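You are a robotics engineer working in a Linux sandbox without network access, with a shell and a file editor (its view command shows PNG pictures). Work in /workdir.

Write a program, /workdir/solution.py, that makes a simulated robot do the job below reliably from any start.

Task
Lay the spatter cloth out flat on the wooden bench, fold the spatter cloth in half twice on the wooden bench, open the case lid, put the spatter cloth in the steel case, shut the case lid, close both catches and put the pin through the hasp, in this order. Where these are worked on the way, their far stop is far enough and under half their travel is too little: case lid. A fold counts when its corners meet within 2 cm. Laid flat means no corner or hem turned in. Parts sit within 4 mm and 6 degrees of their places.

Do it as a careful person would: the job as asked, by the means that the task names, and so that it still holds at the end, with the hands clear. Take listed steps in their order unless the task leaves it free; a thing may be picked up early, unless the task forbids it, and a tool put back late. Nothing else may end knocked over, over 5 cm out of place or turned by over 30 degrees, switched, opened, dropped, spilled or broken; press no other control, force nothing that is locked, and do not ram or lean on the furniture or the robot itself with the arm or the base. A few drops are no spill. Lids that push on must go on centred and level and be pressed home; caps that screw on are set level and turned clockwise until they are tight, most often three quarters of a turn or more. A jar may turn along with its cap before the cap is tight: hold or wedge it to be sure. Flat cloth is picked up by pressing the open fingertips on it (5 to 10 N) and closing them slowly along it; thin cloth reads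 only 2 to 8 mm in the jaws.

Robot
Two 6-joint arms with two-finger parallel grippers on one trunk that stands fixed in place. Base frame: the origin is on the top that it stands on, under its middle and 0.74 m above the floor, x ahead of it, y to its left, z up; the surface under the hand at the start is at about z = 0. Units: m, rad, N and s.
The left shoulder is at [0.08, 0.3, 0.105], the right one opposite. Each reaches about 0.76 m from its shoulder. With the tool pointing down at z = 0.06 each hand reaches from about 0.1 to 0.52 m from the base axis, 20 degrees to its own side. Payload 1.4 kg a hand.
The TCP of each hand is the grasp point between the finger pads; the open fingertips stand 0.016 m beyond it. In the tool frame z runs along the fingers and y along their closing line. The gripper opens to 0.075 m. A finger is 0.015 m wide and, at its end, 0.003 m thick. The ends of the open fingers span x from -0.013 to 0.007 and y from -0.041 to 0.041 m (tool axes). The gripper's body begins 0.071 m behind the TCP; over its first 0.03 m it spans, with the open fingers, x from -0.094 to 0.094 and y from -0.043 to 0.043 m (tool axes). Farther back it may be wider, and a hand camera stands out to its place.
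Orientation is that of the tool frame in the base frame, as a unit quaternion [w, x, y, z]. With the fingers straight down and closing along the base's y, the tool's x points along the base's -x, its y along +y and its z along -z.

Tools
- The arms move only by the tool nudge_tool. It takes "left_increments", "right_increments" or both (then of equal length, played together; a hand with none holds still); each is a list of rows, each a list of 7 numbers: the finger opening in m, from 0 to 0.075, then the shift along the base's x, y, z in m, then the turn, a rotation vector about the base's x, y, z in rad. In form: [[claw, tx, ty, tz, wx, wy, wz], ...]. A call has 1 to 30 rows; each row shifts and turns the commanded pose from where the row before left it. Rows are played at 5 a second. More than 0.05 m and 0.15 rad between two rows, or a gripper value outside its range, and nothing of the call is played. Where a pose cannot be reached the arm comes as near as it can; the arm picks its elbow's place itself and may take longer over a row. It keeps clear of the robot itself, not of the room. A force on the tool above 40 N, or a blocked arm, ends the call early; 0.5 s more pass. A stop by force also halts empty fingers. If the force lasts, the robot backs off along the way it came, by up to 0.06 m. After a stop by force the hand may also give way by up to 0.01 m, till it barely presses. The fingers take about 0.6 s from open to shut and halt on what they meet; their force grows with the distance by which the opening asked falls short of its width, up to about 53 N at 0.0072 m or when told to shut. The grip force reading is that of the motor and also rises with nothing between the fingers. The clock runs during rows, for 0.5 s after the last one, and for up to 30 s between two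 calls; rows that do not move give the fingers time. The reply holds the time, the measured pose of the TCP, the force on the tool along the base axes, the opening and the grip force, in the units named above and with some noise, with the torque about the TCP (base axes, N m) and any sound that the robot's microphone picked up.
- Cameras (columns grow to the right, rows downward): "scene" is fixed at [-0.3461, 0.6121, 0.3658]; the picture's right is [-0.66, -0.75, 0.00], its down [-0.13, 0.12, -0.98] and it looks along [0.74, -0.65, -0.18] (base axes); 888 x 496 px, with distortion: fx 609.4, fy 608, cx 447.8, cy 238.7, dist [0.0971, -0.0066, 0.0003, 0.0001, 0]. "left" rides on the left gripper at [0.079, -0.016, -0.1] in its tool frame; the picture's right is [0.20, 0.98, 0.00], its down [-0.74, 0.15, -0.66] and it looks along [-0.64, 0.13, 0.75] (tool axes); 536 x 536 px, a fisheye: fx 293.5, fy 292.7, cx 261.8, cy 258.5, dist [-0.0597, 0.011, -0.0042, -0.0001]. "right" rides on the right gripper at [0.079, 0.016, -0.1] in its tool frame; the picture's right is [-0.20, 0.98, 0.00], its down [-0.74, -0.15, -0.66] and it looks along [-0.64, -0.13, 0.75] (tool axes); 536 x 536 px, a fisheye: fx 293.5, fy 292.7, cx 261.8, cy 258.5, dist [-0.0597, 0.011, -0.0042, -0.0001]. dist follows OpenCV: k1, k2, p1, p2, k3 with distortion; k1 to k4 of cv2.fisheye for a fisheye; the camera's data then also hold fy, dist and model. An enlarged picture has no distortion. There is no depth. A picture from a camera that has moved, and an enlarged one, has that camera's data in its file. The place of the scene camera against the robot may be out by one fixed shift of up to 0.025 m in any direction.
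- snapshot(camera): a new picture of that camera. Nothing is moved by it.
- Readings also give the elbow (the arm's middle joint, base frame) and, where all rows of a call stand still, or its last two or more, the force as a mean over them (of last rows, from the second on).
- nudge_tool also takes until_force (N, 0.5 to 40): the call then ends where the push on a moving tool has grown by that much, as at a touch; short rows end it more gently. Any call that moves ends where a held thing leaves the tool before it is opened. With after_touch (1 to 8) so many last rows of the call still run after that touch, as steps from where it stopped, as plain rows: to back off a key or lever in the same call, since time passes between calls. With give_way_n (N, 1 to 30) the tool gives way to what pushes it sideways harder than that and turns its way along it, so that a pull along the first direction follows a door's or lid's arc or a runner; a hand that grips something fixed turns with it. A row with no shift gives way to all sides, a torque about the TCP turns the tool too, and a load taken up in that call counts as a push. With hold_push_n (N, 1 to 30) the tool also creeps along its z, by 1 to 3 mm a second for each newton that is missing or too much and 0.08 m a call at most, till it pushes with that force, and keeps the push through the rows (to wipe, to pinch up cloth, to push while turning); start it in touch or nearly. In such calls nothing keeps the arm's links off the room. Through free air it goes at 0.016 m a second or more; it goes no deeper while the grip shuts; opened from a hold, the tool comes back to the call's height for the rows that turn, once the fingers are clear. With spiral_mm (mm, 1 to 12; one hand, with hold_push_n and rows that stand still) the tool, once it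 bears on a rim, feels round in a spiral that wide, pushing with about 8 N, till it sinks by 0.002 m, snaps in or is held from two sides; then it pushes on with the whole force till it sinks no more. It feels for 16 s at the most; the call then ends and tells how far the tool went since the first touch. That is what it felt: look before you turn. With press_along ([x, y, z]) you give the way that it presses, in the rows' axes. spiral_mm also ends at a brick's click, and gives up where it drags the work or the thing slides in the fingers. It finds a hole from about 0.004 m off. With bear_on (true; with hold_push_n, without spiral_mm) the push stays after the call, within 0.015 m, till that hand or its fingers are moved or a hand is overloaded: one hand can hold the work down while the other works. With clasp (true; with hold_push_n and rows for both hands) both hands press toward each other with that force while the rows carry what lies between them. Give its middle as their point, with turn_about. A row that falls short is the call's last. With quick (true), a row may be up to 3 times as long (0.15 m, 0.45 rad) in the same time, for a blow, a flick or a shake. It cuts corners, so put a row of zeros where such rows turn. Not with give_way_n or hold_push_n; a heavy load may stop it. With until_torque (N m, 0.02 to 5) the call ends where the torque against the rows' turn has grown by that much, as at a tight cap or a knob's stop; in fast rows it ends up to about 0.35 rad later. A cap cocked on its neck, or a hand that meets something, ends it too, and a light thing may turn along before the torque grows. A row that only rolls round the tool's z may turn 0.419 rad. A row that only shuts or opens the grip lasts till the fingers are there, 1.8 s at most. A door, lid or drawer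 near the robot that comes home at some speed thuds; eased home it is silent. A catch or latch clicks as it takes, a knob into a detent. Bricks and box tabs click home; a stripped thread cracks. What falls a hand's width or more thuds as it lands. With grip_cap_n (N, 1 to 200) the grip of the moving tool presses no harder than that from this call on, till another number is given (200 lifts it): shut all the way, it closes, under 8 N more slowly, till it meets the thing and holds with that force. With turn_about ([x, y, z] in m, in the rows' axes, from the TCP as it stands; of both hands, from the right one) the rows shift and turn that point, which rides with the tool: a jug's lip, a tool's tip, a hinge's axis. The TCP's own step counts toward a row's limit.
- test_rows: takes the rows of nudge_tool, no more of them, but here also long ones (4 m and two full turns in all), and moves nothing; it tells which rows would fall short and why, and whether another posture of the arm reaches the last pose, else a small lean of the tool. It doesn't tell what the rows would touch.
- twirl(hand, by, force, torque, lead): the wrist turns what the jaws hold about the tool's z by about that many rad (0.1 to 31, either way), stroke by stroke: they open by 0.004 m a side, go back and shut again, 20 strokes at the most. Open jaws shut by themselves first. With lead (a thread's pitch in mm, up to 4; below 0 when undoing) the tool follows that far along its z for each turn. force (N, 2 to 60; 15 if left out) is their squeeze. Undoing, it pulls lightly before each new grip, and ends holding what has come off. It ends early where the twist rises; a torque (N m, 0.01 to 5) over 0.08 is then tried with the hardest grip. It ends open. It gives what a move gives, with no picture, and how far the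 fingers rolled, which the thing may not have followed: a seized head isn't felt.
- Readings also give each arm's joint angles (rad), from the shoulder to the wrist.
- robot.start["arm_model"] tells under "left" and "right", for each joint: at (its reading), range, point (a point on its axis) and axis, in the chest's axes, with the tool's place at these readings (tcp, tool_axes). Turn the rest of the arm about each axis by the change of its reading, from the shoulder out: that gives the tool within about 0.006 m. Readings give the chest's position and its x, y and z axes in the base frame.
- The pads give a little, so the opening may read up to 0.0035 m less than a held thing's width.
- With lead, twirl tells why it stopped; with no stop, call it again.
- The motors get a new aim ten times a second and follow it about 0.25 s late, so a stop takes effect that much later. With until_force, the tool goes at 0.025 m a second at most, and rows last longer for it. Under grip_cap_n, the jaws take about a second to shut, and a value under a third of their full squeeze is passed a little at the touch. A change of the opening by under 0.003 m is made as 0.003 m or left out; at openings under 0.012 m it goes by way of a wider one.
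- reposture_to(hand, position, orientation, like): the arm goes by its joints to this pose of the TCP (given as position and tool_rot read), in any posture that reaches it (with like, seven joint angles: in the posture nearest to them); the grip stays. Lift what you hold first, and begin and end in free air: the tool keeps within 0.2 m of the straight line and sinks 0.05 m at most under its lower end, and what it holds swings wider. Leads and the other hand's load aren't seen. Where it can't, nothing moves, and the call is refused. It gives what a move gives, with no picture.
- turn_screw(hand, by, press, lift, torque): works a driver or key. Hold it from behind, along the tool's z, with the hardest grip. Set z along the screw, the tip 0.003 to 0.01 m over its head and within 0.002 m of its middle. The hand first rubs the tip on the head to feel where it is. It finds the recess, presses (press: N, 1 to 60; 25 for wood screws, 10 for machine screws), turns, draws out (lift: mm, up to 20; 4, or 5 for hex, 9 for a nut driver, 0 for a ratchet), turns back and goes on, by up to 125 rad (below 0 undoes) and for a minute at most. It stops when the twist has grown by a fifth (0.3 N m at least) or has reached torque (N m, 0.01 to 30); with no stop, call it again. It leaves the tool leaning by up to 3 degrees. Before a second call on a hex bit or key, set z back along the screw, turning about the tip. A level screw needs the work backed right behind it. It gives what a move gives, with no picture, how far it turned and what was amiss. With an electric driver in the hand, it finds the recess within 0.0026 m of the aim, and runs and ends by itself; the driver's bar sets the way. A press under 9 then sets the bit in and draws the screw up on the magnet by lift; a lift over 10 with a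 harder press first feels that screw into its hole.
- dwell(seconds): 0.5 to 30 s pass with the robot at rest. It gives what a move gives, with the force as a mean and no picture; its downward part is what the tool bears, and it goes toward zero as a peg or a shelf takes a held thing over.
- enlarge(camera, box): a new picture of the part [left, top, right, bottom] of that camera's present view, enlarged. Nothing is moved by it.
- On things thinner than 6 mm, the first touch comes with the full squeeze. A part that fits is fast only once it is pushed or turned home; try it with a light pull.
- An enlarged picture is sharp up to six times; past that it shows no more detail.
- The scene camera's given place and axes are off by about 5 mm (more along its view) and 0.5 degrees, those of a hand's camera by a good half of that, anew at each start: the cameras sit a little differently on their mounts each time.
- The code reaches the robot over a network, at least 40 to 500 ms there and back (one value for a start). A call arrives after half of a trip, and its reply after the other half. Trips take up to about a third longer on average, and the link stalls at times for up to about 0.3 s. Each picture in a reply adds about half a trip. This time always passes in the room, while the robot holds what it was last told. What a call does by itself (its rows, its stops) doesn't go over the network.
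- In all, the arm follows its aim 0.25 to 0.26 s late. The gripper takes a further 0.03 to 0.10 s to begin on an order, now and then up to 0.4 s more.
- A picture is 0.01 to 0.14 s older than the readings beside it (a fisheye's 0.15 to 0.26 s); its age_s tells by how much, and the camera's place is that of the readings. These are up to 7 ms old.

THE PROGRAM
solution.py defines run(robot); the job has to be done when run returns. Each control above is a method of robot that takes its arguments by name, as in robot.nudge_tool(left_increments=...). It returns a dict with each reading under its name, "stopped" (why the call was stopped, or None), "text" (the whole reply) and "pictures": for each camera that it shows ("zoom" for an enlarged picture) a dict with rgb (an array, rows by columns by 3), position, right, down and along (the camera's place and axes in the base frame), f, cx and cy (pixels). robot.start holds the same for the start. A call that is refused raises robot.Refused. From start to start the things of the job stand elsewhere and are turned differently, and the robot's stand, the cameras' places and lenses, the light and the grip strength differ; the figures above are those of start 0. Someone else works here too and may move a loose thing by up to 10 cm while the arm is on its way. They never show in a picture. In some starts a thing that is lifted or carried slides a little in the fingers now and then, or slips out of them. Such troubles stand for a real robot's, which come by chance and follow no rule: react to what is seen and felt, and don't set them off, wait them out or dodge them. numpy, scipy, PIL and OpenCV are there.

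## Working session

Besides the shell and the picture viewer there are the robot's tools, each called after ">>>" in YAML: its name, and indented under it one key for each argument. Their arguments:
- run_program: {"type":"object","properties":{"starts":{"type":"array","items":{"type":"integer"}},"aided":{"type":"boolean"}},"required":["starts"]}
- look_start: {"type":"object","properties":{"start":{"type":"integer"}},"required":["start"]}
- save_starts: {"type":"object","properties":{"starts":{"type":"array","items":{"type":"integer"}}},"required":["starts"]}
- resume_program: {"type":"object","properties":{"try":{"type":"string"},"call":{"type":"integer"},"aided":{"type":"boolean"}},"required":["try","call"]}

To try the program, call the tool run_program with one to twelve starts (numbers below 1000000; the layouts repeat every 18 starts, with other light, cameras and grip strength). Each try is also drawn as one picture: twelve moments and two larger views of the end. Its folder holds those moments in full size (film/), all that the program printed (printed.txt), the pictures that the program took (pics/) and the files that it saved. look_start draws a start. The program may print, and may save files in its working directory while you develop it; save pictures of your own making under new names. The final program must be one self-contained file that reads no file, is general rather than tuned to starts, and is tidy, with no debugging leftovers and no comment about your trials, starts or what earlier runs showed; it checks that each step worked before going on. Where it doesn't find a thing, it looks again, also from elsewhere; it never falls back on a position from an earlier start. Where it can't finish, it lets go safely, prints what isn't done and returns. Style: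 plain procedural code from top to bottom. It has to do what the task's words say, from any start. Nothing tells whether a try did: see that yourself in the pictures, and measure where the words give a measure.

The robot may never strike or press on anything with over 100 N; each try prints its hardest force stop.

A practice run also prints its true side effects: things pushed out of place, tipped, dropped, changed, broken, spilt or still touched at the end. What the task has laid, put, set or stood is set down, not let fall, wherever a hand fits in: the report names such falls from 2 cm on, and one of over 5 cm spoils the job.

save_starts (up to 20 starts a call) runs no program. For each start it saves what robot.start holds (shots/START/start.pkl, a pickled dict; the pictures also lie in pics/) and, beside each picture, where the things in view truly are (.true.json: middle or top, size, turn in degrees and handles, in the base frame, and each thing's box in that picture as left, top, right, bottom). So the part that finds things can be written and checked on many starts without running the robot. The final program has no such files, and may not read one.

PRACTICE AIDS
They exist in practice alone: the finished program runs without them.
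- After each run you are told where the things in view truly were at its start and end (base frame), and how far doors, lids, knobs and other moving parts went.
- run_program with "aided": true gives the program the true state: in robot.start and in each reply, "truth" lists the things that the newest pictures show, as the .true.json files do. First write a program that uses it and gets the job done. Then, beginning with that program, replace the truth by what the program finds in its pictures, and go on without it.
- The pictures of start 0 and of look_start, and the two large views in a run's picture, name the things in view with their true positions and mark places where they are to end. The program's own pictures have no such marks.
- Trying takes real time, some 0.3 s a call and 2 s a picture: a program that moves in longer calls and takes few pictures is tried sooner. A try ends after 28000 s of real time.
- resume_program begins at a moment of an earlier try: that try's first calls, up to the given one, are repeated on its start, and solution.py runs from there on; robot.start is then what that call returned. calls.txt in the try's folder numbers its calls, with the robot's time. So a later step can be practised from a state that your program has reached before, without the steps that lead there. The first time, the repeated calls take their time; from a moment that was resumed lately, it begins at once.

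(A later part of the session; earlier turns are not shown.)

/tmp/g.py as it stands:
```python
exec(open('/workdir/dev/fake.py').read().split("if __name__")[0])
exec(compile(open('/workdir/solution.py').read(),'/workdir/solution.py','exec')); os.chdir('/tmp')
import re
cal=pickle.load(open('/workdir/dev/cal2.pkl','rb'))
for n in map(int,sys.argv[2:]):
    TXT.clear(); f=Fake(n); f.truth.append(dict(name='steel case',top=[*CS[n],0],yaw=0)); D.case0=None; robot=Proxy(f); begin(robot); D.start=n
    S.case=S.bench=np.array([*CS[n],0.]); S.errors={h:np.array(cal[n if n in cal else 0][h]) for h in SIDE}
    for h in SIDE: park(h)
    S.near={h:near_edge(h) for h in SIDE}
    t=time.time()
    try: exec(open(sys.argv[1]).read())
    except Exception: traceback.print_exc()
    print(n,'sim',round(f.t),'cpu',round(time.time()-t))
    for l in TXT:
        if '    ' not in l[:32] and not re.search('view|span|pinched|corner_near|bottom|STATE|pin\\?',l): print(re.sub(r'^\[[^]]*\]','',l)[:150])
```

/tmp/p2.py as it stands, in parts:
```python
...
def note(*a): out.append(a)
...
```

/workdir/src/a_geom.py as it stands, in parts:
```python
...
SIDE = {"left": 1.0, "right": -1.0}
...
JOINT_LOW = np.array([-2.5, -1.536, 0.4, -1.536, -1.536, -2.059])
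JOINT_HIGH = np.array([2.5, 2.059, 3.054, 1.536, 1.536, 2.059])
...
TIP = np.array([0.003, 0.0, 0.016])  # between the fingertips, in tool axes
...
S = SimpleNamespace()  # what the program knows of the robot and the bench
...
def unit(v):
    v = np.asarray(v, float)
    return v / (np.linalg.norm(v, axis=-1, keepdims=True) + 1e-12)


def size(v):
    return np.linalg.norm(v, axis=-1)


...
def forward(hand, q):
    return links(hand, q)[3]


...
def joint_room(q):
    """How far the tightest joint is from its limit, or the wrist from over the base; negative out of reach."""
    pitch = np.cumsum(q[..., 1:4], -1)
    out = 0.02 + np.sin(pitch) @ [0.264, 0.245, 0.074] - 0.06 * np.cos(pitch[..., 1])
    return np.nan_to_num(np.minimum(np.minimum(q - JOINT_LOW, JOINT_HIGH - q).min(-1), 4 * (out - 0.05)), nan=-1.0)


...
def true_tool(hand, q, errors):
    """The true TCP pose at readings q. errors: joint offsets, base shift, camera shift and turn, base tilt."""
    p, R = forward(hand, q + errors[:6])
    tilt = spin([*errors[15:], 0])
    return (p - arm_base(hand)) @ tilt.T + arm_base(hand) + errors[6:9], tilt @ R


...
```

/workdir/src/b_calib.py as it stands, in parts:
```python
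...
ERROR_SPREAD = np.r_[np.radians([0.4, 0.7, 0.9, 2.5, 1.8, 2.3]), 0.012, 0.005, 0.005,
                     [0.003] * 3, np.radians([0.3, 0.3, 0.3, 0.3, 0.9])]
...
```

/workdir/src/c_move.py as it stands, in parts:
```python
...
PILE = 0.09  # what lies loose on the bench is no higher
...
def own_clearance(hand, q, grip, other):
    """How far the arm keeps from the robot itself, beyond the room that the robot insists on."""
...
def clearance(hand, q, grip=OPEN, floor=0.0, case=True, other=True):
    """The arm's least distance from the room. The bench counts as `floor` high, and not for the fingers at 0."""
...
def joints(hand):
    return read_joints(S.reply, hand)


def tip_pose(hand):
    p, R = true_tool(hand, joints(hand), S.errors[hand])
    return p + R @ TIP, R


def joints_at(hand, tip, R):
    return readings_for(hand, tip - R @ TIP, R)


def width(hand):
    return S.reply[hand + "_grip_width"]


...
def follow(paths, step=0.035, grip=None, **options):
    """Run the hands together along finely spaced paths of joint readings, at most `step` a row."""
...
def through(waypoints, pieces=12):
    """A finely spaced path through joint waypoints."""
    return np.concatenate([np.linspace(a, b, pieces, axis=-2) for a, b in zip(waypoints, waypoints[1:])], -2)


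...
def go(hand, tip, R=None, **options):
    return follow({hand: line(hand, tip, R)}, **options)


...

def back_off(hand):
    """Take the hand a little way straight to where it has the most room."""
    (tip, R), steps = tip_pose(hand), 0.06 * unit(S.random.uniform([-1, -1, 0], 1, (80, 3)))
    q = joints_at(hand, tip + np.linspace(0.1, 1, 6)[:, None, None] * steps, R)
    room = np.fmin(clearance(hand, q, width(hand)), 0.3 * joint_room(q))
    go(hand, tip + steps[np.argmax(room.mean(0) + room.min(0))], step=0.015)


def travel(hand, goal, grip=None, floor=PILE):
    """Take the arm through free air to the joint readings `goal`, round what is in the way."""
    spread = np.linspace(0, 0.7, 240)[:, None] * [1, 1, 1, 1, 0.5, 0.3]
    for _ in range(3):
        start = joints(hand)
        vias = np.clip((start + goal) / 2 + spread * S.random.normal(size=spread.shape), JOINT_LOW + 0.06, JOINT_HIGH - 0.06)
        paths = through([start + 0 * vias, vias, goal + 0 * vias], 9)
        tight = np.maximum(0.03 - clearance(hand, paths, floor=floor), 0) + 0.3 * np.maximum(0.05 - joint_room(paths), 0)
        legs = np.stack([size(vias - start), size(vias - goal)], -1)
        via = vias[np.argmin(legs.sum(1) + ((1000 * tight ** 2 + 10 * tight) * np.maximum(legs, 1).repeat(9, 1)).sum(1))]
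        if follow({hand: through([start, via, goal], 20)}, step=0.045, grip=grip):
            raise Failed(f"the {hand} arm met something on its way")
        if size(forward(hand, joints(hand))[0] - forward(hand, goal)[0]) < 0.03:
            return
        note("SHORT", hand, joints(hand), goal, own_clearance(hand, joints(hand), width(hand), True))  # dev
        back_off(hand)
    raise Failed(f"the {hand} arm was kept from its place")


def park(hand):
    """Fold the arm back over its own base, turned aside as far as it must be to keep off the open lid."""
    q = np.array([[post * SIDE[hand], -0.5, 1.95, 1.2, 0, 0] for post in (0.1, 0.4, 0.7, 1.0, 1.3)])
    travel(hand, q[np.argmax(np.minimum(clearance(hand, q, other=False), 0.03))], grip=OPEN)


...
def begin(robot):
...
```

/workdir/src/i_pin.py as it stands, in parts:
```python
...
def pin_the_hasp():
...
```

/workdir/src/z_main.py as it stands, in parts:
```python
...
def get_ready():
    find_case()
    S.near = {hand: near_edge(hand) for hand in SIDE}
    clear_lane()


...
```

```bash
cd /workdir; python3 - <<'EOF'
def sub(f,a,b):
    s=open(f).read(); assert s.count(a)==1,(f,a,s.count(a)); open(f,'w').write(s.replace(a,b))
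sub('src/c_move.py','''    (tip, R), steps = tip_pose(hand), 0.06 * unit(S.random.uniform([-1, -1, 0], 1, (80, 3)))
    q = joints_at(hand, tip + np.linspace(0.1, 1, 6)[:, None, None] * steps, R)
    room = np.fmin(clearance(hand, q, width(hand)), 0.3 * joint_room(q))
    go(hand, tip + steps[np.argmax(room.mean(0) + room.min(0))], step=0.015)
''','''    (tip, R), steps = tip_pose(hand), 0.11 * S.random.uniform([-0.6, -0.6, 0], [0.6, 0.6, 1], (200, 3))
    q = joints_at(hand, tip + np.linspace(0.1, 1, 8)[:, None, None] * steps, R)
    room = np.fmin(clearance(hand, q, width(hand)), 0.3 * joint_room(q))
    go(hand, tip + steps[np.argmax(2 * room.min(0) + clearance(hand, q[-1], floor=PILE))], step=0.02)
''')
EOF
cat > /tmp/s14.py <<'EOF'
S.errors={h:0*ERROR_SPREAD for h in SIDE}
goal=np.array([-0.9313,0.9044,0.9543,1.2267,0.5794,-1.6708])
for q in 2*([-2.037,0.056,2.183,1.365,-0.3612,0.642],[-2.086,0.119,2.178,1.374,-0.3792,0.672]):
    q=np.array(q); hand='left'
    p,R=true_tool(hand,q,S.errors[hand]); tip=p+R@TIP
    steps=0.11 * S.random.uniform([-0.6, -0.6, 0], [0.6, 0.6, 1], (200, 3))
    qq = joints_at(hand, tip + np.linspace(0.1, 1, 8)[:, None, None] * steps, R)
    room = np.fmin(clearance(hand, qq, .005), 0.3 * joint_room(qq))
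    k=np.argmax(2*room.min(0) + clearance(hand, qq[-1], floor=PILE)); print(steps[k],room[:,k],clearance(hand,qq[-1,k]),qq[-1,k])
    for start in (q,qq[-1,k]):
        spread = np.linspace(0, 0.7, 240)[:, None] * [1, 1, 1, 1, 0.5, 0.3]
        vias = np.clip((start + goal) / 2 + spread * S.random.normal(size=spread.shape), JOINT_LOW + 0.06, JOINT_HIGH - 0.06)
        paths = through([start + 0 * vias, vias, goal + 0 * vias], 9)
        tight = np.maximum(0.03 - clearance(hand, paths, floor=.025), 0) + 0.3 * np.maximum(0.05 - joint_room(paths), 0)
        legs = np.stack([size(vias - start), size(vias - goal)], -1)
        via = vias[np.argmin(legs.sum(1) + ((1000 * tight ** 2 + 10 * tight) * np.maximum(legs, 1).repeat(9, 1)).sum(1))]
        print('   ',own_clearance(hand,through([start,via,goal],20),.005,False)[:14].round(3))
t=time.time()
EOF
python3 dev/mk.py x25; python3 /tmp/g.py /tmp/s14.py 15 2>&1 | cut -c1-250
```

```text
[-0.0127  0.0359  0.0321] [-0.0001  0.0048  0.0104  0.0154  0.0156  0.0132  0.0065 -0.0003] 0.010942967219641327 [-2.1701 -0.0715  2.1789  1.5371 -0.2993  0.5174]
    [-0.004 -0.019 -0.035 -0.049 -0.056 -0.053 -0.041 -0.026 -0.01   0.006  0.01   0.009  0.008  0.009]
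    [ 0.018  0.007 -0.022 -0.047 -0.055 -0.035 -0.007  0.017  0.024  0.032  0.04   0.05   0.06   0.07 ]
[0.0298 0.0392 0.0302] [0.0059 0.0097 0.0092 0.009  0.0092 0.0098 0.0109 0.0123] 0.010140948089771663 [-2.0508 -0.1207  2.2845  1.4947 -0.3968  0.705 ]
    [0.003 0.005 0.006 0.012 0.017 0.023 0.029 0.035 0.034 0.034 0.035 0.037 0.04  0.043]
    [ 0.012  0.002 -0.008 -0.017 -0.023 -0.027 -0.028 -0.025 -0.019 -0.011 -0.004 -0.002  0.002  0.007]
[-0.0169  0.0304  0.0307] [-0.0005  0.0038  0.0081  0.0157  0.0178  0.0147  0.0083  0.0019] 0.013762631130245607 [-2.1718 -0.0429  2.1582  1.5296 -0.2985  0.5158]
    [-0.004 -0.023 -0.039 -0.054 -0.069 -0.06  -0.047 -0.03  -0.012  0.006  0.024  0.042  0.06   0.078]
    [0.019 0.021 0.021 0.02  0.019 0.02  0.022 0.026 0.031 0.038 0.045 0.054 0.063 0.073]
[0.0383 0.0459 0.0351] [0.0063 0.0087 0.0078 0.0074 0.0077 0.0086 0.0101 0.0061] 0.006994341611818101 [-2.0258 -0.1704  2.3039  1.5158 -0.409   0.7286]
    [ 0.003 -0.011 -0.023 -0.039 -0.055 -0.066 -0.068 -0.055 -0.039 -0.022 -0.004  0.013  0.031  0.043]
    [ 0.012 -0.005 -0.02  -0.032 -0.039 -0.037 -0.028 -0.014  0.002  0.02   0.025  0.032  0.04   0.049]
15 sim 4 cpu 0
```

```bash
cd /workdir; cat > /tmp/s14.py <<'EOF'
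S.errors={h:0*ERROR_SPREAD for h in SIDE}
for goal,floor in ((np.array([-0.9313,0.9044,0.9543,1.2267,0.5794,-1.6708]),.025),(np.array([-1.14,-0.2342,1.976,1.3981,0.0236,-0.0272]),PILE)):
  for q in 2*([-2.037,0.056,2.183,1.365,-0.3612,0.642],[-2.086,0.119,2.178,1.374,-0.3792,0.672]):
    start=np.array(q); hand='left'; t0=time.time()
    via=(start+goal)/2; out=[]
    for scale in (0.7,0.5,0.3,0.2):
        spread = np.linspace(0, scale, 240)[:, None] * [1, 1, 1, 1, 0.5, 0.3]
        vias = np.clip(via + spread * S.random.normal(size=spread.shape), JOINT_LOW + 0.06, JOINT_HIGH - 0.06)
        paths = through([start + 0 * vias, vias, goal + 0 * vias], 9)
        tight = np.maximum(0.03 - clearance(hand, paths, floor=floor), 0) + 0.3 * np.maximum(0.05 - joint_room(paths), 0)
        legs = np.stack([size(vias - start), size(vias - goal)], -1)
        via = vias[np.argmin(legs.sum(1) + ((1000 * tight ** 2 + 10 * tight) * np.maximum(legs, 1).repeat(9, 1)).sum(1))]
        c=own_clearance(hand,through([start,via,goal],20),.005,False)
        out.append(c[1:].min().round(3))
    print(out,via.round(2),c[:8].round(3),round(time.time()-t0,2))
t=time.time()
EOF
python3 /tmp/g.py /tmp/s14.py 15 2>&1 | cut -c1-250
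```

```text
[np.float64(-0.072), np.float64(-0.068), np.float64(-0.068), np.float64(-0.068)] [-0.53 -0.02  1.43  1.09 -0.33 -0.4 ] [-0.004 -0.026 -0.05  -0.068 -0.059 -0.037 -0.018  0.003] 0.78
[np.float64(-0.075), np.float64(-0.067), np.float64(-0.066), np.float64(-0.067)] [-0.35 -0.12  1.51  1.31 -0.28 -0.04] [ 0.003 -0.018 -0.042 -0.067 -0.062 -0.036 -0.012  0.013] 0.79
[np.float64(-0.067), np.float64(-0.066), np.float64(-0.067), np.float64(-0.069)] [-0.5  -0.02  1.49  0.96 -0.43 -0.02] [-0.004 -0.027 -0.051 -0.069 -0.057 -0.035 -0.015  0.006] 0.85
[np.float64(-0.074), np.float64(-0.071), np.float64(-0.064), np.float64(-0.068)] [-0.29 -0.14  1.64  1.02 -0.12 -0.08] [ 0.003 -0.018 -0.044 -0.068 -0.059 -0.031 -0.007  0.019] 0.8
[np.float64(-0.02), np.float64(0.001), np.float64(0.001), np.float64(0.001)] [-2.28 -0.8   1.88  1.48 -0.12  0.48] [-0.004  0.001  0.005  0.008  0.012  0.016  0.02   0.024] 0.89
[np.float64(-0.013), np.float64(0.002), np.float64(0.002), np.float64(0.003)] [-2.14 -0.84  2.02  1.46 -0.29  0.58] [0.003 0.003 0.013 0.014 0.015 0.016 0.017 0.019] 0.8
[np.float64(0.004), np.float64(0.0), np.float64(-0.0), np.float64(-0.0)] [-2.19 -0.83  1.94  1.39 -0.17 -0.03] [-0.004 -0.     0.002  0.004  0.007  0.01   0.013  0.016] 0.79
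[np.float64(-0.0), np.float64(0.004), np.float64(0.003), np.float64(0.003)] [-2.11 -0.83  1.98  1.48 -0.11  0.49] [0.003 0.003 0.013 0.013 0.013 0.014 0.015 0.017] 0.81
15 sim 4 cpu 0
```

```bash
cd /workdir; cat > /tmp/s14.py <<'EOF'
S.errors={h:0*ERROR_SPREAD for h in SIDE}
for goal,floor in ((np.array([-0.9313,0.9044,0.9543,1.2267,0.5794,-1.6708]),.025),(np.array([-1.14,-0.2342,1.976,1.3981,0.0236,-0.0272]),PILE)):
  for q in 3*([-2.037,0.056,2.183,1.365,-0.3612,0.642],[-2.086,0.119,2.178,1.374,-0.3792,0.672]):
    start=np.array(q); hand='left'; t0=time.time()
    folded = np.r_[start[0], -0.7, 1.95, 1.35, start[4:]]
    goals = np.clip(folded + S.random.normal(size=(200, 6)) * 0.2, JOINT_LOW + 0.1, JOINT_HIGH - 0.1)
    paths = through([start + 0 * goals, goals], 12)
    room = np.fmin(clearance(hand, paths[:, 1:], .005),joint_room(paths[:,1:]))
    k=np.argmax(room.min(1) + 0.3 * room.mean(1)); start=goals[k]
    print(start.round(2),room[k].round(3),joint_room(paths[k]).min().round(2),forward(hand,start)[0].round(2))
    via=(start+goal)/2; out=[]
    for scale in (0.7,0.7,0.7):
        spread = np.linspace(0, scale, 240)[:, None] * [1, 1, 1, 1, 0.5, 0.3]
        vias = np.clip((start+goal)/2 + spread * S.random.normal(size=spread.shape), JOINT_LOW + 0.06, JOINT_HIGH - 0.06)
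        paths = through([start + 0 * vias, vias, goal + 0 * vias], 9)
        tight = np.maximum(0.03 - clearance(hand, paths, floor=floor), 0) + 0.3 * np.maximum(0.05 - joint_room(paths), 0)
        legs = np.stack([size(vias - start), size(vias - goal)], -1)
        via = vias[np.argmin(legs.sum(1) + ((1000 * tight ** 2 + 10 * tight) * np.maximum(legs, 1).repeat(9, 1)).sum(1))]
        c=own_clearance(hand,through([start,via,goal],20),.005,False)
        out.append(float(c[1:].min().round(3)))
    print('     ',out)
t=time.time()
EOF
python3 /tmp/g.py /tmp/s14.py 15 2>&1 | cut -c1-250
```

```text
[-2.4  -0.78  2.03  1.44 -0.27  0.9 ] [0.007 0.017 0.026 0.036 0.047 0.058 0.069 0.08  0.084 0.087 0.091] 0.1 [0.02 0.16 0.21]
      [0.038, 0.02, 0.028]
[-2.24 -0.76  1.82  1.44 -0.43  0.57] [0.016 0.02  0.023 0.027 0.031 0.037 0.045 0.055 0.068 0.076 0.071] 0.07 [0.06 0.15 0.27]
      [0.043, 0.056, 0.037]
[-2.39 -0.84  2.01  1.44 -0.28  0.91] [0.007 0.016 0.025 0.035 0.046 0.057 0.07  0.084 0.088 0.092 0.049] 0.05 [0.03 0.16 0.23]
      [0.024, 0.033, 0.039]
[-2.4  -0.78  1.84  1.44 -0.71  0.92] [0.019 0.023 0.026 0.031 0.037 0.046 0.053 0.062 0.072 0.084 0.056] 0.06 [0.07 0.13 0.31]
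      [0.027, 0.082, 0.065]
[-2.4  -0.71  2.17  1.41 -0.38  0.95] [0.007 0.017 0.027 0.036 0.047 0.057 0.066 0.071 0.072 0.073 0.073] 0.1 [0.04 0.15 0.18]
      [0.032, 0.048, 0.034]
[-2.4  -0.69  1.8   1.44 -0.44  0.39] [0.019 0.025 0.027 0.032 0.039 0.047 0.056 0.059 0.06  0.061 0.062] 0.1 [0.02 0.15 0.27]
      [0.038, 0.042, 0.039]
[-2.4  -0.74  2.03  1.17 -0.46  0.3 ] [0.007 0.016 0.023 0.029 0.035 0.042 0.049 0.052 0.052 0.053 0.054] 0.1 [-0.    0.13  0.23]
      [0.027, 0.027, 0.027]
[-2.4  -0.7   1.78  1.44 -0.31  0.54] [0.02  0.026 0.029 0.035 0.042 0.051 0.061 0.069 0.071 0.073 0.075] 0.1 [0.01 0.15 0.27]
      [0.027, 0.027, 0.027]
[-2.4  -0.8   2.08  1.29 -0.47  0.74] [0.007 0.017 0.026 0.036 0.046 0.055 0.064 0.072 0.076 0.079 0.082] 0.1 [0.03 0.14 0.22]
      [0.027, 0.027, 0.027]
[-2.34 -0.76  1.83  1.44 -0.34  0.56] [0.019 0.026 0.029 0.034 0.041 0.05  0.06  0.067 0.069 0.07  0.072] 0.07 [0.03 0.16 0.26]
      [0.027, 0.027, 0.027]
[-2.4  -0.78  2.11  1.44 -0.52  1.05] [0.007 0.017 0.027 0.037 0.047 0.058 0.069 0.08  0.085 0.087 0.09 ] 0.1 [0.06 0.14 0.22]
      [0.025, 0.027, 0.027]
[-2.4  -0.8   1.93  1.37 -0.49  0.53] [0.02  0.027 0.031 0.036 0.044 0.052 0.062 0.065 0.066 0.067 0.069] 0.08 [0.04 0.15 0.26]
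      [0.027, 0.027, 0.027]
15 sim 4 cpu 0
```

```bash
cd /workdir; python3 - <<'EOF'
s=open('src/c_move.py').read()
a=s.index('def back_off'); b=s.index('def travel(')
s=s[:a]+'''def back_off(hand):
    """Draw the arm back over its own base, the way that leaves it the most room."""
    start = joints(hand)
    goals = np.r_[start[0], -0.7, 1.95, 1.3, start[4:]] + 0.2 * S.random.normal(size=(300, 6))
    paths = through([start + 0 * goals, goals])
    room = np.minimum(clearance(hand, paths[:, 1:], width(hand)), 0.3 * joint_room(paths[:, 1:]))
    follow({hand: paths[np.argmax(room.min(1) + 0.3 * room.mean(1) + 0.5 * room[:, -1])]})


'''+s[b:]
open('src/c_move.py','w').write(s)
EOF
sed -n '/^def back_off/,/^def park/p' src/c_move.py
cat > src/x29.py <<'EOF'


def main(robot):
    global LIMIT
    LIMIT = 290
    begin(robot); get_ready()
    pin_the_hasp(); note('END')
    for hand in SIDE: park(hand)
EOF
cat > /tmp/s14.py <<'EOF'
back_off('left'); back_off('right'); print(joints('left'),joints('right'))
EOF
python3 dev/mk.py x29; python3 /tmp/g.py /tmp/s14.py 15 2>&1 | cut -c1-250; python3 /tmp/g.py /tmp/s11.py 1 2>&1 | tail -22 | cut -c1-160
```

```text
def back_off(hand):
    """Draw the arm back over its own base, the way that leaves it the most room."""
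    start = joints(hand)
    goals = np.r_[start[0], -0.7, 1.95, 1.3, start[4:]] + 0.2 * S.random.normal(size=(300, 6))
    paths = through([start + 0 * goals, goals])
    room = np.minimum(clearance(hand, paths[:, 1:], width(hand)), 0.3 * joint_room(paths[:, 1:]))
    follow({hand: paths[np.argmax(room.min(1) + 0.3 * room.mean(1) + 0.5 * room[:, -1])]})


def travel(hand, goal, grip=None, floor=PILE):
    """Take the arm through free air to the joint readings `goal`, round what is in the way."""
    spread = np.linspace(0, 0.7, 240)[:, None] * [1, 1, 1, 1, 0.5, 0.3]
    for _ in range(3):
        start = joints(hand)
        vias = np.clip((start + goal) / 2 + spread * S.random.normal(size=spread.shape), JOINT_LOW + 0.06, JOINT_HIGH - 0.06)
        paths = through([start + 0 * vias, vias, goal + 0 * vias], 9)
        tight = np.maximum(0.03 - clearance(hand, paths, floor=floor), 0) + 0.3 * np.maximum(0.05 - joint_room(paths), 0)
        legs = np.stack([size(vias - start), size(vias - goal)], -1)
        via = vias[np.argmin(legs.sum(1) + ((1000 * tight ** 2 + 10 * tight) * np.maximum(legs, 1).repeat(9, 1)).sum(1))]
        if follow({hand: through([start, via, goal], 20)}, step=0.045, grip=grip):
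            raise Failed(f"the {hand} arm met something on its way")
        if size(forward(hand, joints(hand))[0] - forward(hand, goal)[0]) < 0.03:
            return
        note("SHORT", hand, joints(hand), goal, own_clearance(hand, joints(hand), width(hand), True))  # dev
        back_off(hand)
    raise Failed(f"the {hand} arm was kept from its place")


def park(hand):
[-0.1441 -0.3389  1.7746  0.8969 -0.1504 -0.2882] [ 0.2891 -0.561   1.6211  1.0231 -0.0489  0.0106]
15 sim 7 cpu 0
 hems right [75.7,nan] true [64.0,64.0,64.0,64.0] 0.004
 MISS1 right 0 200 0.004 True
 carry left room 0.1447 clear 0.02988 jump 0.05467 z [0.3,-0.29,-0.91] y [0.95,-0.01,0.32]
 carry right room 0.1437 clear 0.02988 jump 0.06605 z [0.12,-0.03,-0.99] y [-0.99,-0.03,-0.12]
 carry left room 0.1466 clear 0.0424 jump 0.0668 z [0.47,-0.32,-0.82] y [0.86,-0.04,0.51]
 carry right room 0.1437 clear 0.0424 jump 0.1056 z [0.12,-0.01,-0.99] y [-0.99,-0.01,-0.12]
 carry left room 0.1483 clear 0.04216 jump 0.02825 z [0.23,-0.24,-0.94] y [0.97,-0.03,0.24]
 carry right room 0.1479 clear 0.04216 jump 0.02821 z [-0.08,-0.01,-1.0] y [-1.0,-0.01,0.08]
 carry left room 0.1505 clear 0.01866 jump 0.1247 z [0.59,-0.18,-0.79] y [0.8,-0.02,0.6]
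 carry right room 0.1505 clear 0.01866 jump 0.09947 z [0.41,0.01,-0.91] y [-0.91,-0.01,-0.41]
 lean [0.5756,-0.1493,-0.804] [0.4519,0.0144,-0.892]
 carry left room 0.5107 clear 0.01725 jump 0.04009 z [0.51,-0.22,-0.83] y [0.85,-0.02,0.52]
 carry right room 0.1419 clear 0.01632 jump 0.06562 z [0.33,-0.0,-0.94] y [-0.94,0.01,-0.33]
 JOB f2
 folded? [0.199,0.154] 1.012
 drag left 0.08192 [-0.028,-0.266,0.0] [-0.028,-0.195,0.0] right 0.002723 [-0.028,-0.415,0.0] [-0.028,-0.465,0.0]
 folded? [0.309,0.154] 1.01
 ridge2 0.00254 [0.0,0.0,-1.0] [0.215,-0.2355,0.0]
 hems right [110.4722,95.5] true [-80.0,-80.0,-80.0,-80.0] 0.068
 on_edge right 25.5
 carry right room 0.4906 clear 0.01731 jump 0.04729 z [-0.05,-0.07,-1.0] y [-0.01,1.0,-0.07]
 hems right [130.9286,114.1944] true [-80.0,-80.0,-80.0,-80.0] 0.004
```

>>> run_program:
  starts: [231,249]
  aided: true

```text
start 231: the program ran to its end; ended at 195 s after 115 calls; force stops 0; side effects: bc pin on the floor; picture: runs/052_start231/film.png
truly, at the start (base frame, m): spatter cloth middle [0.264, -0.205, 0.019], its own corners [[0.334, -0.161, 0.001], [0.322, -0.313, 0.001], [0.307, -0.221, 0.034], [0.185, -0.127, 0.001]], 28% lying open; wooden bench top [0.245, 0.2, 0.0], turned 90.0 degrees; case lid middle [0.32, 0.088, 0.054], turned to -0.0 degrees (shut 0.0, open 102.0); steel case top [0.32, 0.095, 0.004], turned 0.0 degrees; locking pin middle [0.08, 0.165, 0.008], turned 109.0 degrees; bracket rib middle [0.385, 0.34, 0.041], turned -90.0 degrees; box leaflet middle [0.539, -0.31, 0.133], turned -90.0 degrees; clamp nut middle [0.295, 0.332, 0.022], turned -90.0 degrees; clamp strap middle [0.325, 0.39, 0.025], turned -90.0 degrees; clamp strap middle [0.325, 0.446, 0.025], turned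 -90.0 degrees; clamp nut middle [0.22, 0.332, 0.022], turned -90.0 degrees; heel pin middle [0.21, 0.39, 0.025], turned -90.0 degrees; steel case middle [0.306, 0.083, 0.025], turned 0.0 degrees; tee weld sample middle [0.245, -0.465, 0.022], turned -90.0 degrees; heel pin middle [0.21, 0.446, 0.025], turned -90.0 degrees; stop pin middle [0.15, 0.334, 0.035], turned -90.0 degrees
truly, at the end (base frame, m): spatter cloth middle [0.264, -0.205, 0.019], its own corners [[0.334, -0.161, 0.001], [0.322, -0.313, 0.001], [0.307, -0.221, 0.034], [0.185, -0.127, 0.001]], 28% lying open; wooden bench top [0.245, 0.2, 0.0], turned 90.0 degrees; case lid middle [0.32, 0.088, 0.054], turned to -0.0 degrees (shut 0.0, open 102.0); steel case top [0.32, 0.095, 0.004], turned 0.0 degrees; locking pin middle [-0.722, 0.315, -0.732], turned -119.0 degrees; clamp nut middle [0.22, 0.332, 0.022], turned -90.0 degrees; clamp nut middle [0.295, 0.332, 0.022], turned -90.0 degrees; stop pin middle [0.15, 0.334, 0.035], turned -90.0 degrees; heel pin middle [0.21, 0.39, 0.025], turned -90.0 degrees; clamp strap middle [0.325, 0.39, 0.025], turned -90.0 degrees; bracket rib middle [0.385, 0.34, 0.041], turned -90.0 degrees; stop pin middle [0.15, 0.39, 0.035], turned -90.0 degrees; heel pin middle [0.21, 0.446, 0.025], turned -90.0 degrees; clamp strap middle [0.325, 0.446, 0.025], turned -90.0 degrees; tee weld sample middle [0.245, -0.465, 0.022], turned -90.0 degrees; stop pin middle [0.15, 0.446, 0.035], turned -90.0 degrees
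truly, parts that move: case lid turns from 0 (shut) to 102 (open) degrees: -0 at the start, -0 to -0 on the way, -0 at the end; near case catch turns from 0 (shut) to 50 (open) degrees: 50 at the start, 50 to 50 on the way, 50 at the end; far case catch turns from 0 (shut) to 50 (open) degrees: 50 at the start, 50 to 50 on the way, 50 at the end
^
  File "solution.py", line 2208, in pin_the_hasp
    pin = find_pin()
  File "solution.py", line 1960, in find_pin
    raise Failed("the pin was not found")
<run_path>.Failed: the pin was not found

start 249: the program ran to its end; ended at 240 s after 160 calls; force stops 0; side effects: none; picture: runs/052_start249/film.png
truly, at the start (base frame, m): spatter cloth middle [0.264, -0.205, 0.019], its own corners [[0.334, -0.161, 0.001], [0.322, -0.313, 0.001], [0.307, -0.221, 0.034], [0.185, -0.127, 0.001]], 28% lying open; wooden bench top [0.245, 0.2, 0.0], turned 90.0 degrees; case lid middle [0.32, 0.088, 0.054], turned to -0.0 degrees (shut 0.0, open 102.0); steel case top [0.32, 0.095, 0.004], turned 0.0 degrees; locking pin middle [0.08, 0.165, 0.008], turned 109.0 degrees; bracket rib middle [0.385, 0.34, 0.041], turned -90.0 degrees; box leaflet middle [0.539, -0.31, 0.133], turned -90.0 degrees; clamp nut middle [0.295, 0.332, 0.022], turned -90.0 degrees; clamp strap middle [0.325, 0.39, 0.025], turned -90.0 degrees; clamp strap middle [0.325, 0.446, 0.025], turned -90.0 degrees; clamp nut middle [0.22, 0.332, 0.022], turned -90.0 degrees; heel pin middle [0.21, 0.39, 0.025], turned -90.0 degrees; steel case middle [0.306, 0.083, 0.025], turned 0.0 degrees; tee weld sample middle [0.245, -0.465, 0.022], turned -90.0 degrees; heel pin middle [0.21, 0.446, 0.025], turned -90.0 degrees; far case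 catch middle [0.39, -0.053, 0.03], turned to 50.0 degrees (shut 0.0, open 50.0)
truly, at the end (base frame, m): spatter cloth middle [0.263, -0.208, 0.013], its own corners [[0.356, -0.156, 0.001], [0.329, -0.318, 0.001], [0.297, -0.211, 0.035], [0.183, -0.132, 0.001]], 32% lying open; wooden bench top [0.245, 0.2, 0.0], turned 90.0 degrees; case lid middle [0.32, 0.088, 0.054], turned to -0.0 degrees (shut 0.0, open 102.0); steel case top [0.32, 0.095, 0.004], turned 0.0 degrees; locking pin middle [0.32, -0.031, 0.05], turned 174.0 degrees; clamp nut middle [0.295, 0.332, 0.022], turned -90.0 degrees; clamp nut middle [0.22, 0.332, 0.022], turned -90.0 degrees; clamp strap middle [0.325, 0.39, 0.025], turned -90.0 degrees; stop pin middle [0.15, 0.334, 0.035], turned -90.0 degrees; bracket rib middle [0.385, 0.34, 0.041], turned -90.0 degrees; clamp strap middle [0.325, 0.446, 0.025], turned -90.0 degrees; tee weld sample middle [0.245, -0.465, 0.022], turned -90.0 degrees; butt weld sample middle [0.16, -0.439, 0.018], turned -90.0 degrees; lap weld sample middle [0.16, -0.502, 0.018], turned -90.0 degrees; corner weld sample middle [0.245, -0.545, 0.022], turned -90.0 degrees; box leaflet middle [0.539, -0.31, 0.133], turned -90.0 degrees
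truly, parts that move: case lid turns from 0 (shut) to 102 (open) degrees: -0 at the start, -0 to -0 on the way, -0 at the end; far case catch turns from 0 (shut) to 50 (open) degrees: 50 at the start, 50 to 50 on the way, 50 at the end; near case catch turns from 0 (shut) to 50 (open) degrees: 50 at the start, 50 to 50 on the way, 50 at the end
```

```bash
cd /workdir; for s in 231 249; do echo == $s; awk '/move_pin (left|right)/{f=1} f' runs/052_start$s/log.txt | grep -v "view \|pin?" | head -32 | cut -c1-190; done
```

```text
== 231
[56 t=91 w=130] move_pin left 9.245 [0.036,0.0,-0.6] [-0.225,0.078,0.0075] [-0.1023,-0.3,0.0075]
[57 t=92 w=132]     take_pin/park/travel r 1 tip [-0.0572,-0.4193,0.1729] F [-0.5,-0.8,-0.9] M [-0.06,-0.03,-0.02] w 0.0749 0 
[58 t=96 w=135]     move_pin/take_pin/travel l 15 tip [-0.2579,0.067,0.0555] F [-0.4,0.0,1.0] M [-0.01,-0.02,0.0] w 0.0304 0 
[59 t=96 w=137] pin [-0.0005,0.0025,-0.0005] -160.7 109
[60 t=97 w=138]     move_pin/take_pin/go l 2 tip [-0.2551,0.0688,0.0263] F [-0.5,-0.8,1.6] M [-0.01,-0.01,0.01] w 0.0304 0.1 
[61 t=98 w=138]     bring_pin/move_pin/take_pin/settle l 1 tip [-0.2547,0.0677,0.0235] F [-0.7,1.0,0.6] M [-0.01,0.03,0.0] w 0.0304 0 
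[62 t=99 w=139]     bring_pin/move_pin/take_pin/settle l 1 tip [-0.2548,0.068,0.0238] F [0.1,1.2,-0.2] M [-0.02,-0.01,-0.03] w 0.0304 0.1 
[63 t=100 w=139]     bring_pin/move_pin/take_pin/settle l 1 tip [-0.255,0.0677,0.0235] F [-0.7,0.7,0.7] M [-0.01,0.01,0.02] w 0.0304 0 
[64 t=101 w=140]     bring_pin/move_pin/take_pin/shift l 3 tip [-0.2555,0.0672,0.0086] F [0.6,0.7,0.3] M [0.0,-0.02,-0.04] w 0.0304 0.2 
[65 t=102 w=141]     bring_pin/move_pin/take_pin/settle l 1 tip [-0.2556,0.0666,0.0062] F [-0.4,0.2,-0.1] M [0.0,0.0,0.0] w 0.0304 0.1 
[66 t=104 w=143]     bring_pin/move_pin/take_pin/fingers l 7 tip [-0.2555,0.0668,0.0057] F [-0.1,-1.2,0.5] M [0.04,0.0,0.0] w 0.0046 52.7 
[68 t=105 w=146]     pin_the_hasp/bring_pin/move_pin/shift l 4 tip [-0.2549,0.069,0.0529] F [0.5,0.2,-0.9] M [-0.06,0.03,-0.07] w 0.0046 53.1 
[69 t=109 w=151]     move_pin/set_down/travel l 30 tip [-0.5423,-0.0183,0.189] F [0.1,1.3,-1.3] M [0.0,-0.01,-0.01] w 0.0046 53.4 
[70 t=110 w=152]     move_pin/set_down/travel l 1 tip [-0.542,-0.0195,0.1892] F [0.6,0.7,-1.5] M [0.01,-0.01,-0.01] w 0.0046 52.6 
[70 t=110 w=152] SHORT left [-2.236,0.058,1.487,1.216,0.1888,-0.688] [-0.9357,0.8997,0.9541,1.2269,0.5736,-1.6697] 0.05307
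[71 t=111 w=153]     set_down/travel/back_off l 5 tip [-0.5423,-0.0195,0.1887] F [-0.2,-1.4,0.4] M [0.03,-0.05,-0.02] w 0.0046 52.8 
[72 t=112 w=155]     move_pin/set_down/travel l 17 tip [-0.5423,-0.0195,0.1887] F [-0.9,-0.3,0.8] M [-0.02,0.01,-0.03] w 0.0046 52.9 
[72 t=112 w=155] SHORT left [-2.236,0.056,1.492,1.211,0.1898,-0.689] [-0.9357,0.8997,0.9541,1.2269,0.5736,-1.6697] 0.05306
[73 t=113 w=156]     set_down/travel/back_off l 5 tip [-0.5423,-0.0195,0.1887] F [0.0,-0.4,0.2] M [0.0,0.01,-0.02] w 0.0046 53 
[74 t=115 w=159]     move_pin/set_down/travel l 22 tip [-0.6761,-0.0396,0.2805] F [-1.7,-0.8,1.3] M [0.01,0.02,-0.05] w 0.0046 52.7 
[74 t=115 w=159] SHORT left [-2.304,0.314,1.082,1.105,0.5148,-1.292] [-0.9357,0.8997,0.9541,1.2269,0.5736,-1.6697] 0.08126
[75 t=116 w=162]     set_down/travel/back_off l 7 tip [-0.6433,-0.0162,0.3083] F [-1.2,-0.7,1.9] M [-0.02,0.05,-0.04] w 0.0046 52.3 
[75 t=116 w=162] FAILED move_pin
    set_down(hand, tip, R)
    ~~~~~~~~^^^^^^^^^^^^^^
  File "solution.py", line 2016, in set_down
    travel(hand, joints_at(hand, tip + 0.05 * UP, R), floor=0.025)
    ~~~~~~^^^^^^^^^^^^^^^^^^^^^^^^^^^^^^^^^^^^^^^^^^^^^^^^^^^^^^^^
  File "solution.py", line 508, in travel
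    raise Failed(f"the {hand} arm was kept from its place")
<run_path>.Failed: the left arm was kept from its place

== 249
[56 t=96 w=133] move_pin left 9.037 [0.036,0.0,-0.6] [-0.226,0.0754,0.0075] [-0.1011,-0.3,0.0075]
[57 t=99 w=134]     take_pin/park/travel r 1 tip [-0.0517,-0.4169,0.1763] F [0.7,-0.1,0.6] M [-0.02,-0.03,0.03] w 0.075 0.1 
[58 t=103 w=137]     move_pin/take_pin/travel l 15 tip [-0.257,0.0648,0.0571] F [0.7,0.3,-0.3] M [-0.01,0.0,-0.01] w 0.0304 0 
[59 t=103 w=139] pin [0.0017,0.0036,-0.0005] -161.1 109
[60 t=104 w=140]     move_pin/take_pin/go l 2 tip [-0.2527,0.0681,0.0271] F [-0.6,0.3,1.3] M [0.02,-0.03,0.04] w 0.0304 0.1 
[61 t=105 w=141]     bring_pin/move_pin/take_pin/settle l 1 tip [-0.2532,0.0696,0.0245] F [-0.2,0.0,1.7] M [0.04,-0.02,-0.01] w 0.0304 0.1 
[62 t=106 w=141]     bring_pin/move_pin/take_pin/settle l 1 tip [-0.2531,0.0696,0.0238] F [1.8,0.6,0.9] M [0.04,-0.02,-0.03] w 0.0304 0.1 
[63 t=106 w=142]     bring_pin/move_pin/take_pin/settle l 1 tip [-0.2524,0.0699,0.0235] F [0.2,0.5,-0.2] M [0.03,0.0,0.01] w 0.0304 0.2 
[64 t=107 w=143]     bring_pin/move_pin/take_pin/settle l 1 tip [-0.2529,0.0696,0.0232] F [0.9,0.9,0.2] M [0.01,-0.02,0.04] w 0.0304 0 
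[65 t=108 w=144]     bring_pin/move_pin/take_pin/shift l 3 tip [-0.2544,0.0665,0.0076] F [-0.1,0.9,1.2] M [0.03,-0.03,0.02] w 0.0304 0 
[66 t=109 w=145]     bring_pin/move_pin/take_pin/settle l 1 tip [-0.2535,0.0691,0.0067] F [-2.8,-1.4,1.6] M [-0.02,0.03,-0.03] w 0.0301 0 
[67 t=111 w=147]     bring_pin/move_pin/take_pin/fingers l 7 tip [-0.2534,0.069,0.0067] F [-0.5,-0.5,0.1] M [0.01,-0.04,0.01] w 0.0044 52.7 
[69 t=113 w=150]     pin_the_hasp/bring_pin/move_pin/shift l 4 tip [-0.252,0.0712,0.0526] F [-0.5,0.2,-0.9] M [-0.03,0.01,-0.03] w 0.0044 52.4 
[70 t=114 w=152]     move_pin/set_down/travel l 29 tip [-0.2435,0.0695,0.0573] F [-0.4,-0.2,-0.7] M [0.0,-0.02,0.0] w 0.0044 52.9 
[70 t=114 w=152] SHORT left [-2.009,0.052,2.231,1.346,-0.3722,0.613] [-0.9337,0.8967,0.9714,1.211,0.5729,-1.6694] -0.01013
[71 t=117 w=156]     set_down/travel/back_off l 7 tip [-0.3086,0.0263,0.1346] F [0.8,-0.2,0.0] M [0.04,0.02,0.03] w 0.0044 52.6 
[72 t=124 w=164]     move_pin/set_down/travel l 30 tip [-0.0976,-0.2587,0.0852] F [-3.0,3.0,-1.6] M [0.03,-0.04,-0.01] w 0.0044 52.4 
[73 t=124 w=166]     move_pin/set_down/travel l 1 tip [-0.0798,-0.2795,0.0598] F [-3.8,4.3,-1.0] M [0.04,-0.05,-0.05] w 0.0044 52.8 
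[74 t=126 w=170]     move_pin/set_down/go l 3 tip [-0.0794,-0.2805,0.0231] F [0.6,-1.4,1.3] M [0.03,0.01,-0.02] w 0.0044 52.7 
[75 t=126 w=173]     bring_pin/move_pin/set_down/settle l 1 tip [-0.0808,-0.2791,0.0196] F [3.6,-3.9,0.5] M [-0.03,0.01,-0.02] w 0.0044 53.1 
[76 t=127 w=176]     bring_pin/move_pin/set_down/settle l 1 tip [-0.0792,-0.2771,0.0182] F [1.5,-3.5,1.3] M [0.0,0.02,-0.03] w 0.0044 53 
[77 t=128 w=180]     bring_pin/move_pin/set_down/shift l 2 tip [-0.079,-0.2772,0.014] F [0.0,-0.4,2.3] M [0.05,-0.01,0.02] w 0.0044 53.5 
[78 t=129 w=184]     bring_pin/move_pin/set_down/settle l 1 tip [-0.079,-0.2787,0.0135] F [0.9,0.3,3.0] M [0.04,-0.03,0.02] w 0.0044 52.9 
[79 t=130 w=187]     bring_pin/move_pin/set_down/settle l 1 tip [-0.0784,-0.2785,0.0136] F [0.5,-0.1,3.6] M [0.02,-0.03,0.02] w 0.0044 52.6 
[80 t=131 w=190]     bring_pin/move_pin/set_down/settle l 1 tip [-0.0794,-0.2798,0.0111] F [1.9,-2.4,4.8] M [0.0,-0.03,0.01] w 0.0044 53.3 
[81 t=132 w=193]     bring_pin/move_pin/set_down/settle l 1 tip [-0.0785,-0.2798,0.011] F [-0.3,-0.1,4.0] M [0.0,0.0,-0.01] w 0.0044 52.7 
[82 t=138 w=221]     bring_pin/move_pin/set_down/fingers l 4 tip [-0.0774,-0.2812,0.0109] F [-0.1,-0.2,4.5] M [0.02,-0.02,0.01] w 0.0301 0 
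[83 t=140 w=227]     bring_pin/move_pin/set_down/shift l 4 tip [-0.079,-0.2714,0.0488] F [-0.5,0.6,-1.2] M [-0.02,0.03,0.01] w 0.0304 0 
[84 t=144 w=231]     find_pin/park/travel l 19 tip [-0.0449,0.228,0.194] F [-0.4,-1.0,-0.9] M [-0.08,0.03,-0.02] w 0.075 0.1 
[85 t=147 w=233]     look_over/look_from/travel r 8 tip [-0.1179,-0.3586,0.1372] F [0.1,0.6,1.8] M [-0.02,0.01,0.01] w 0.075 0 
[87 t=147 w=236] pin [0.0047,0.0022,-0.0085] 56 -33
[87 t=147 w=237] move_pin right 0.9647 [0.027,0.0,0.0] [-0.0962,-0.2931,0.0075] [-0.1511,-0.26,0.0075]
```

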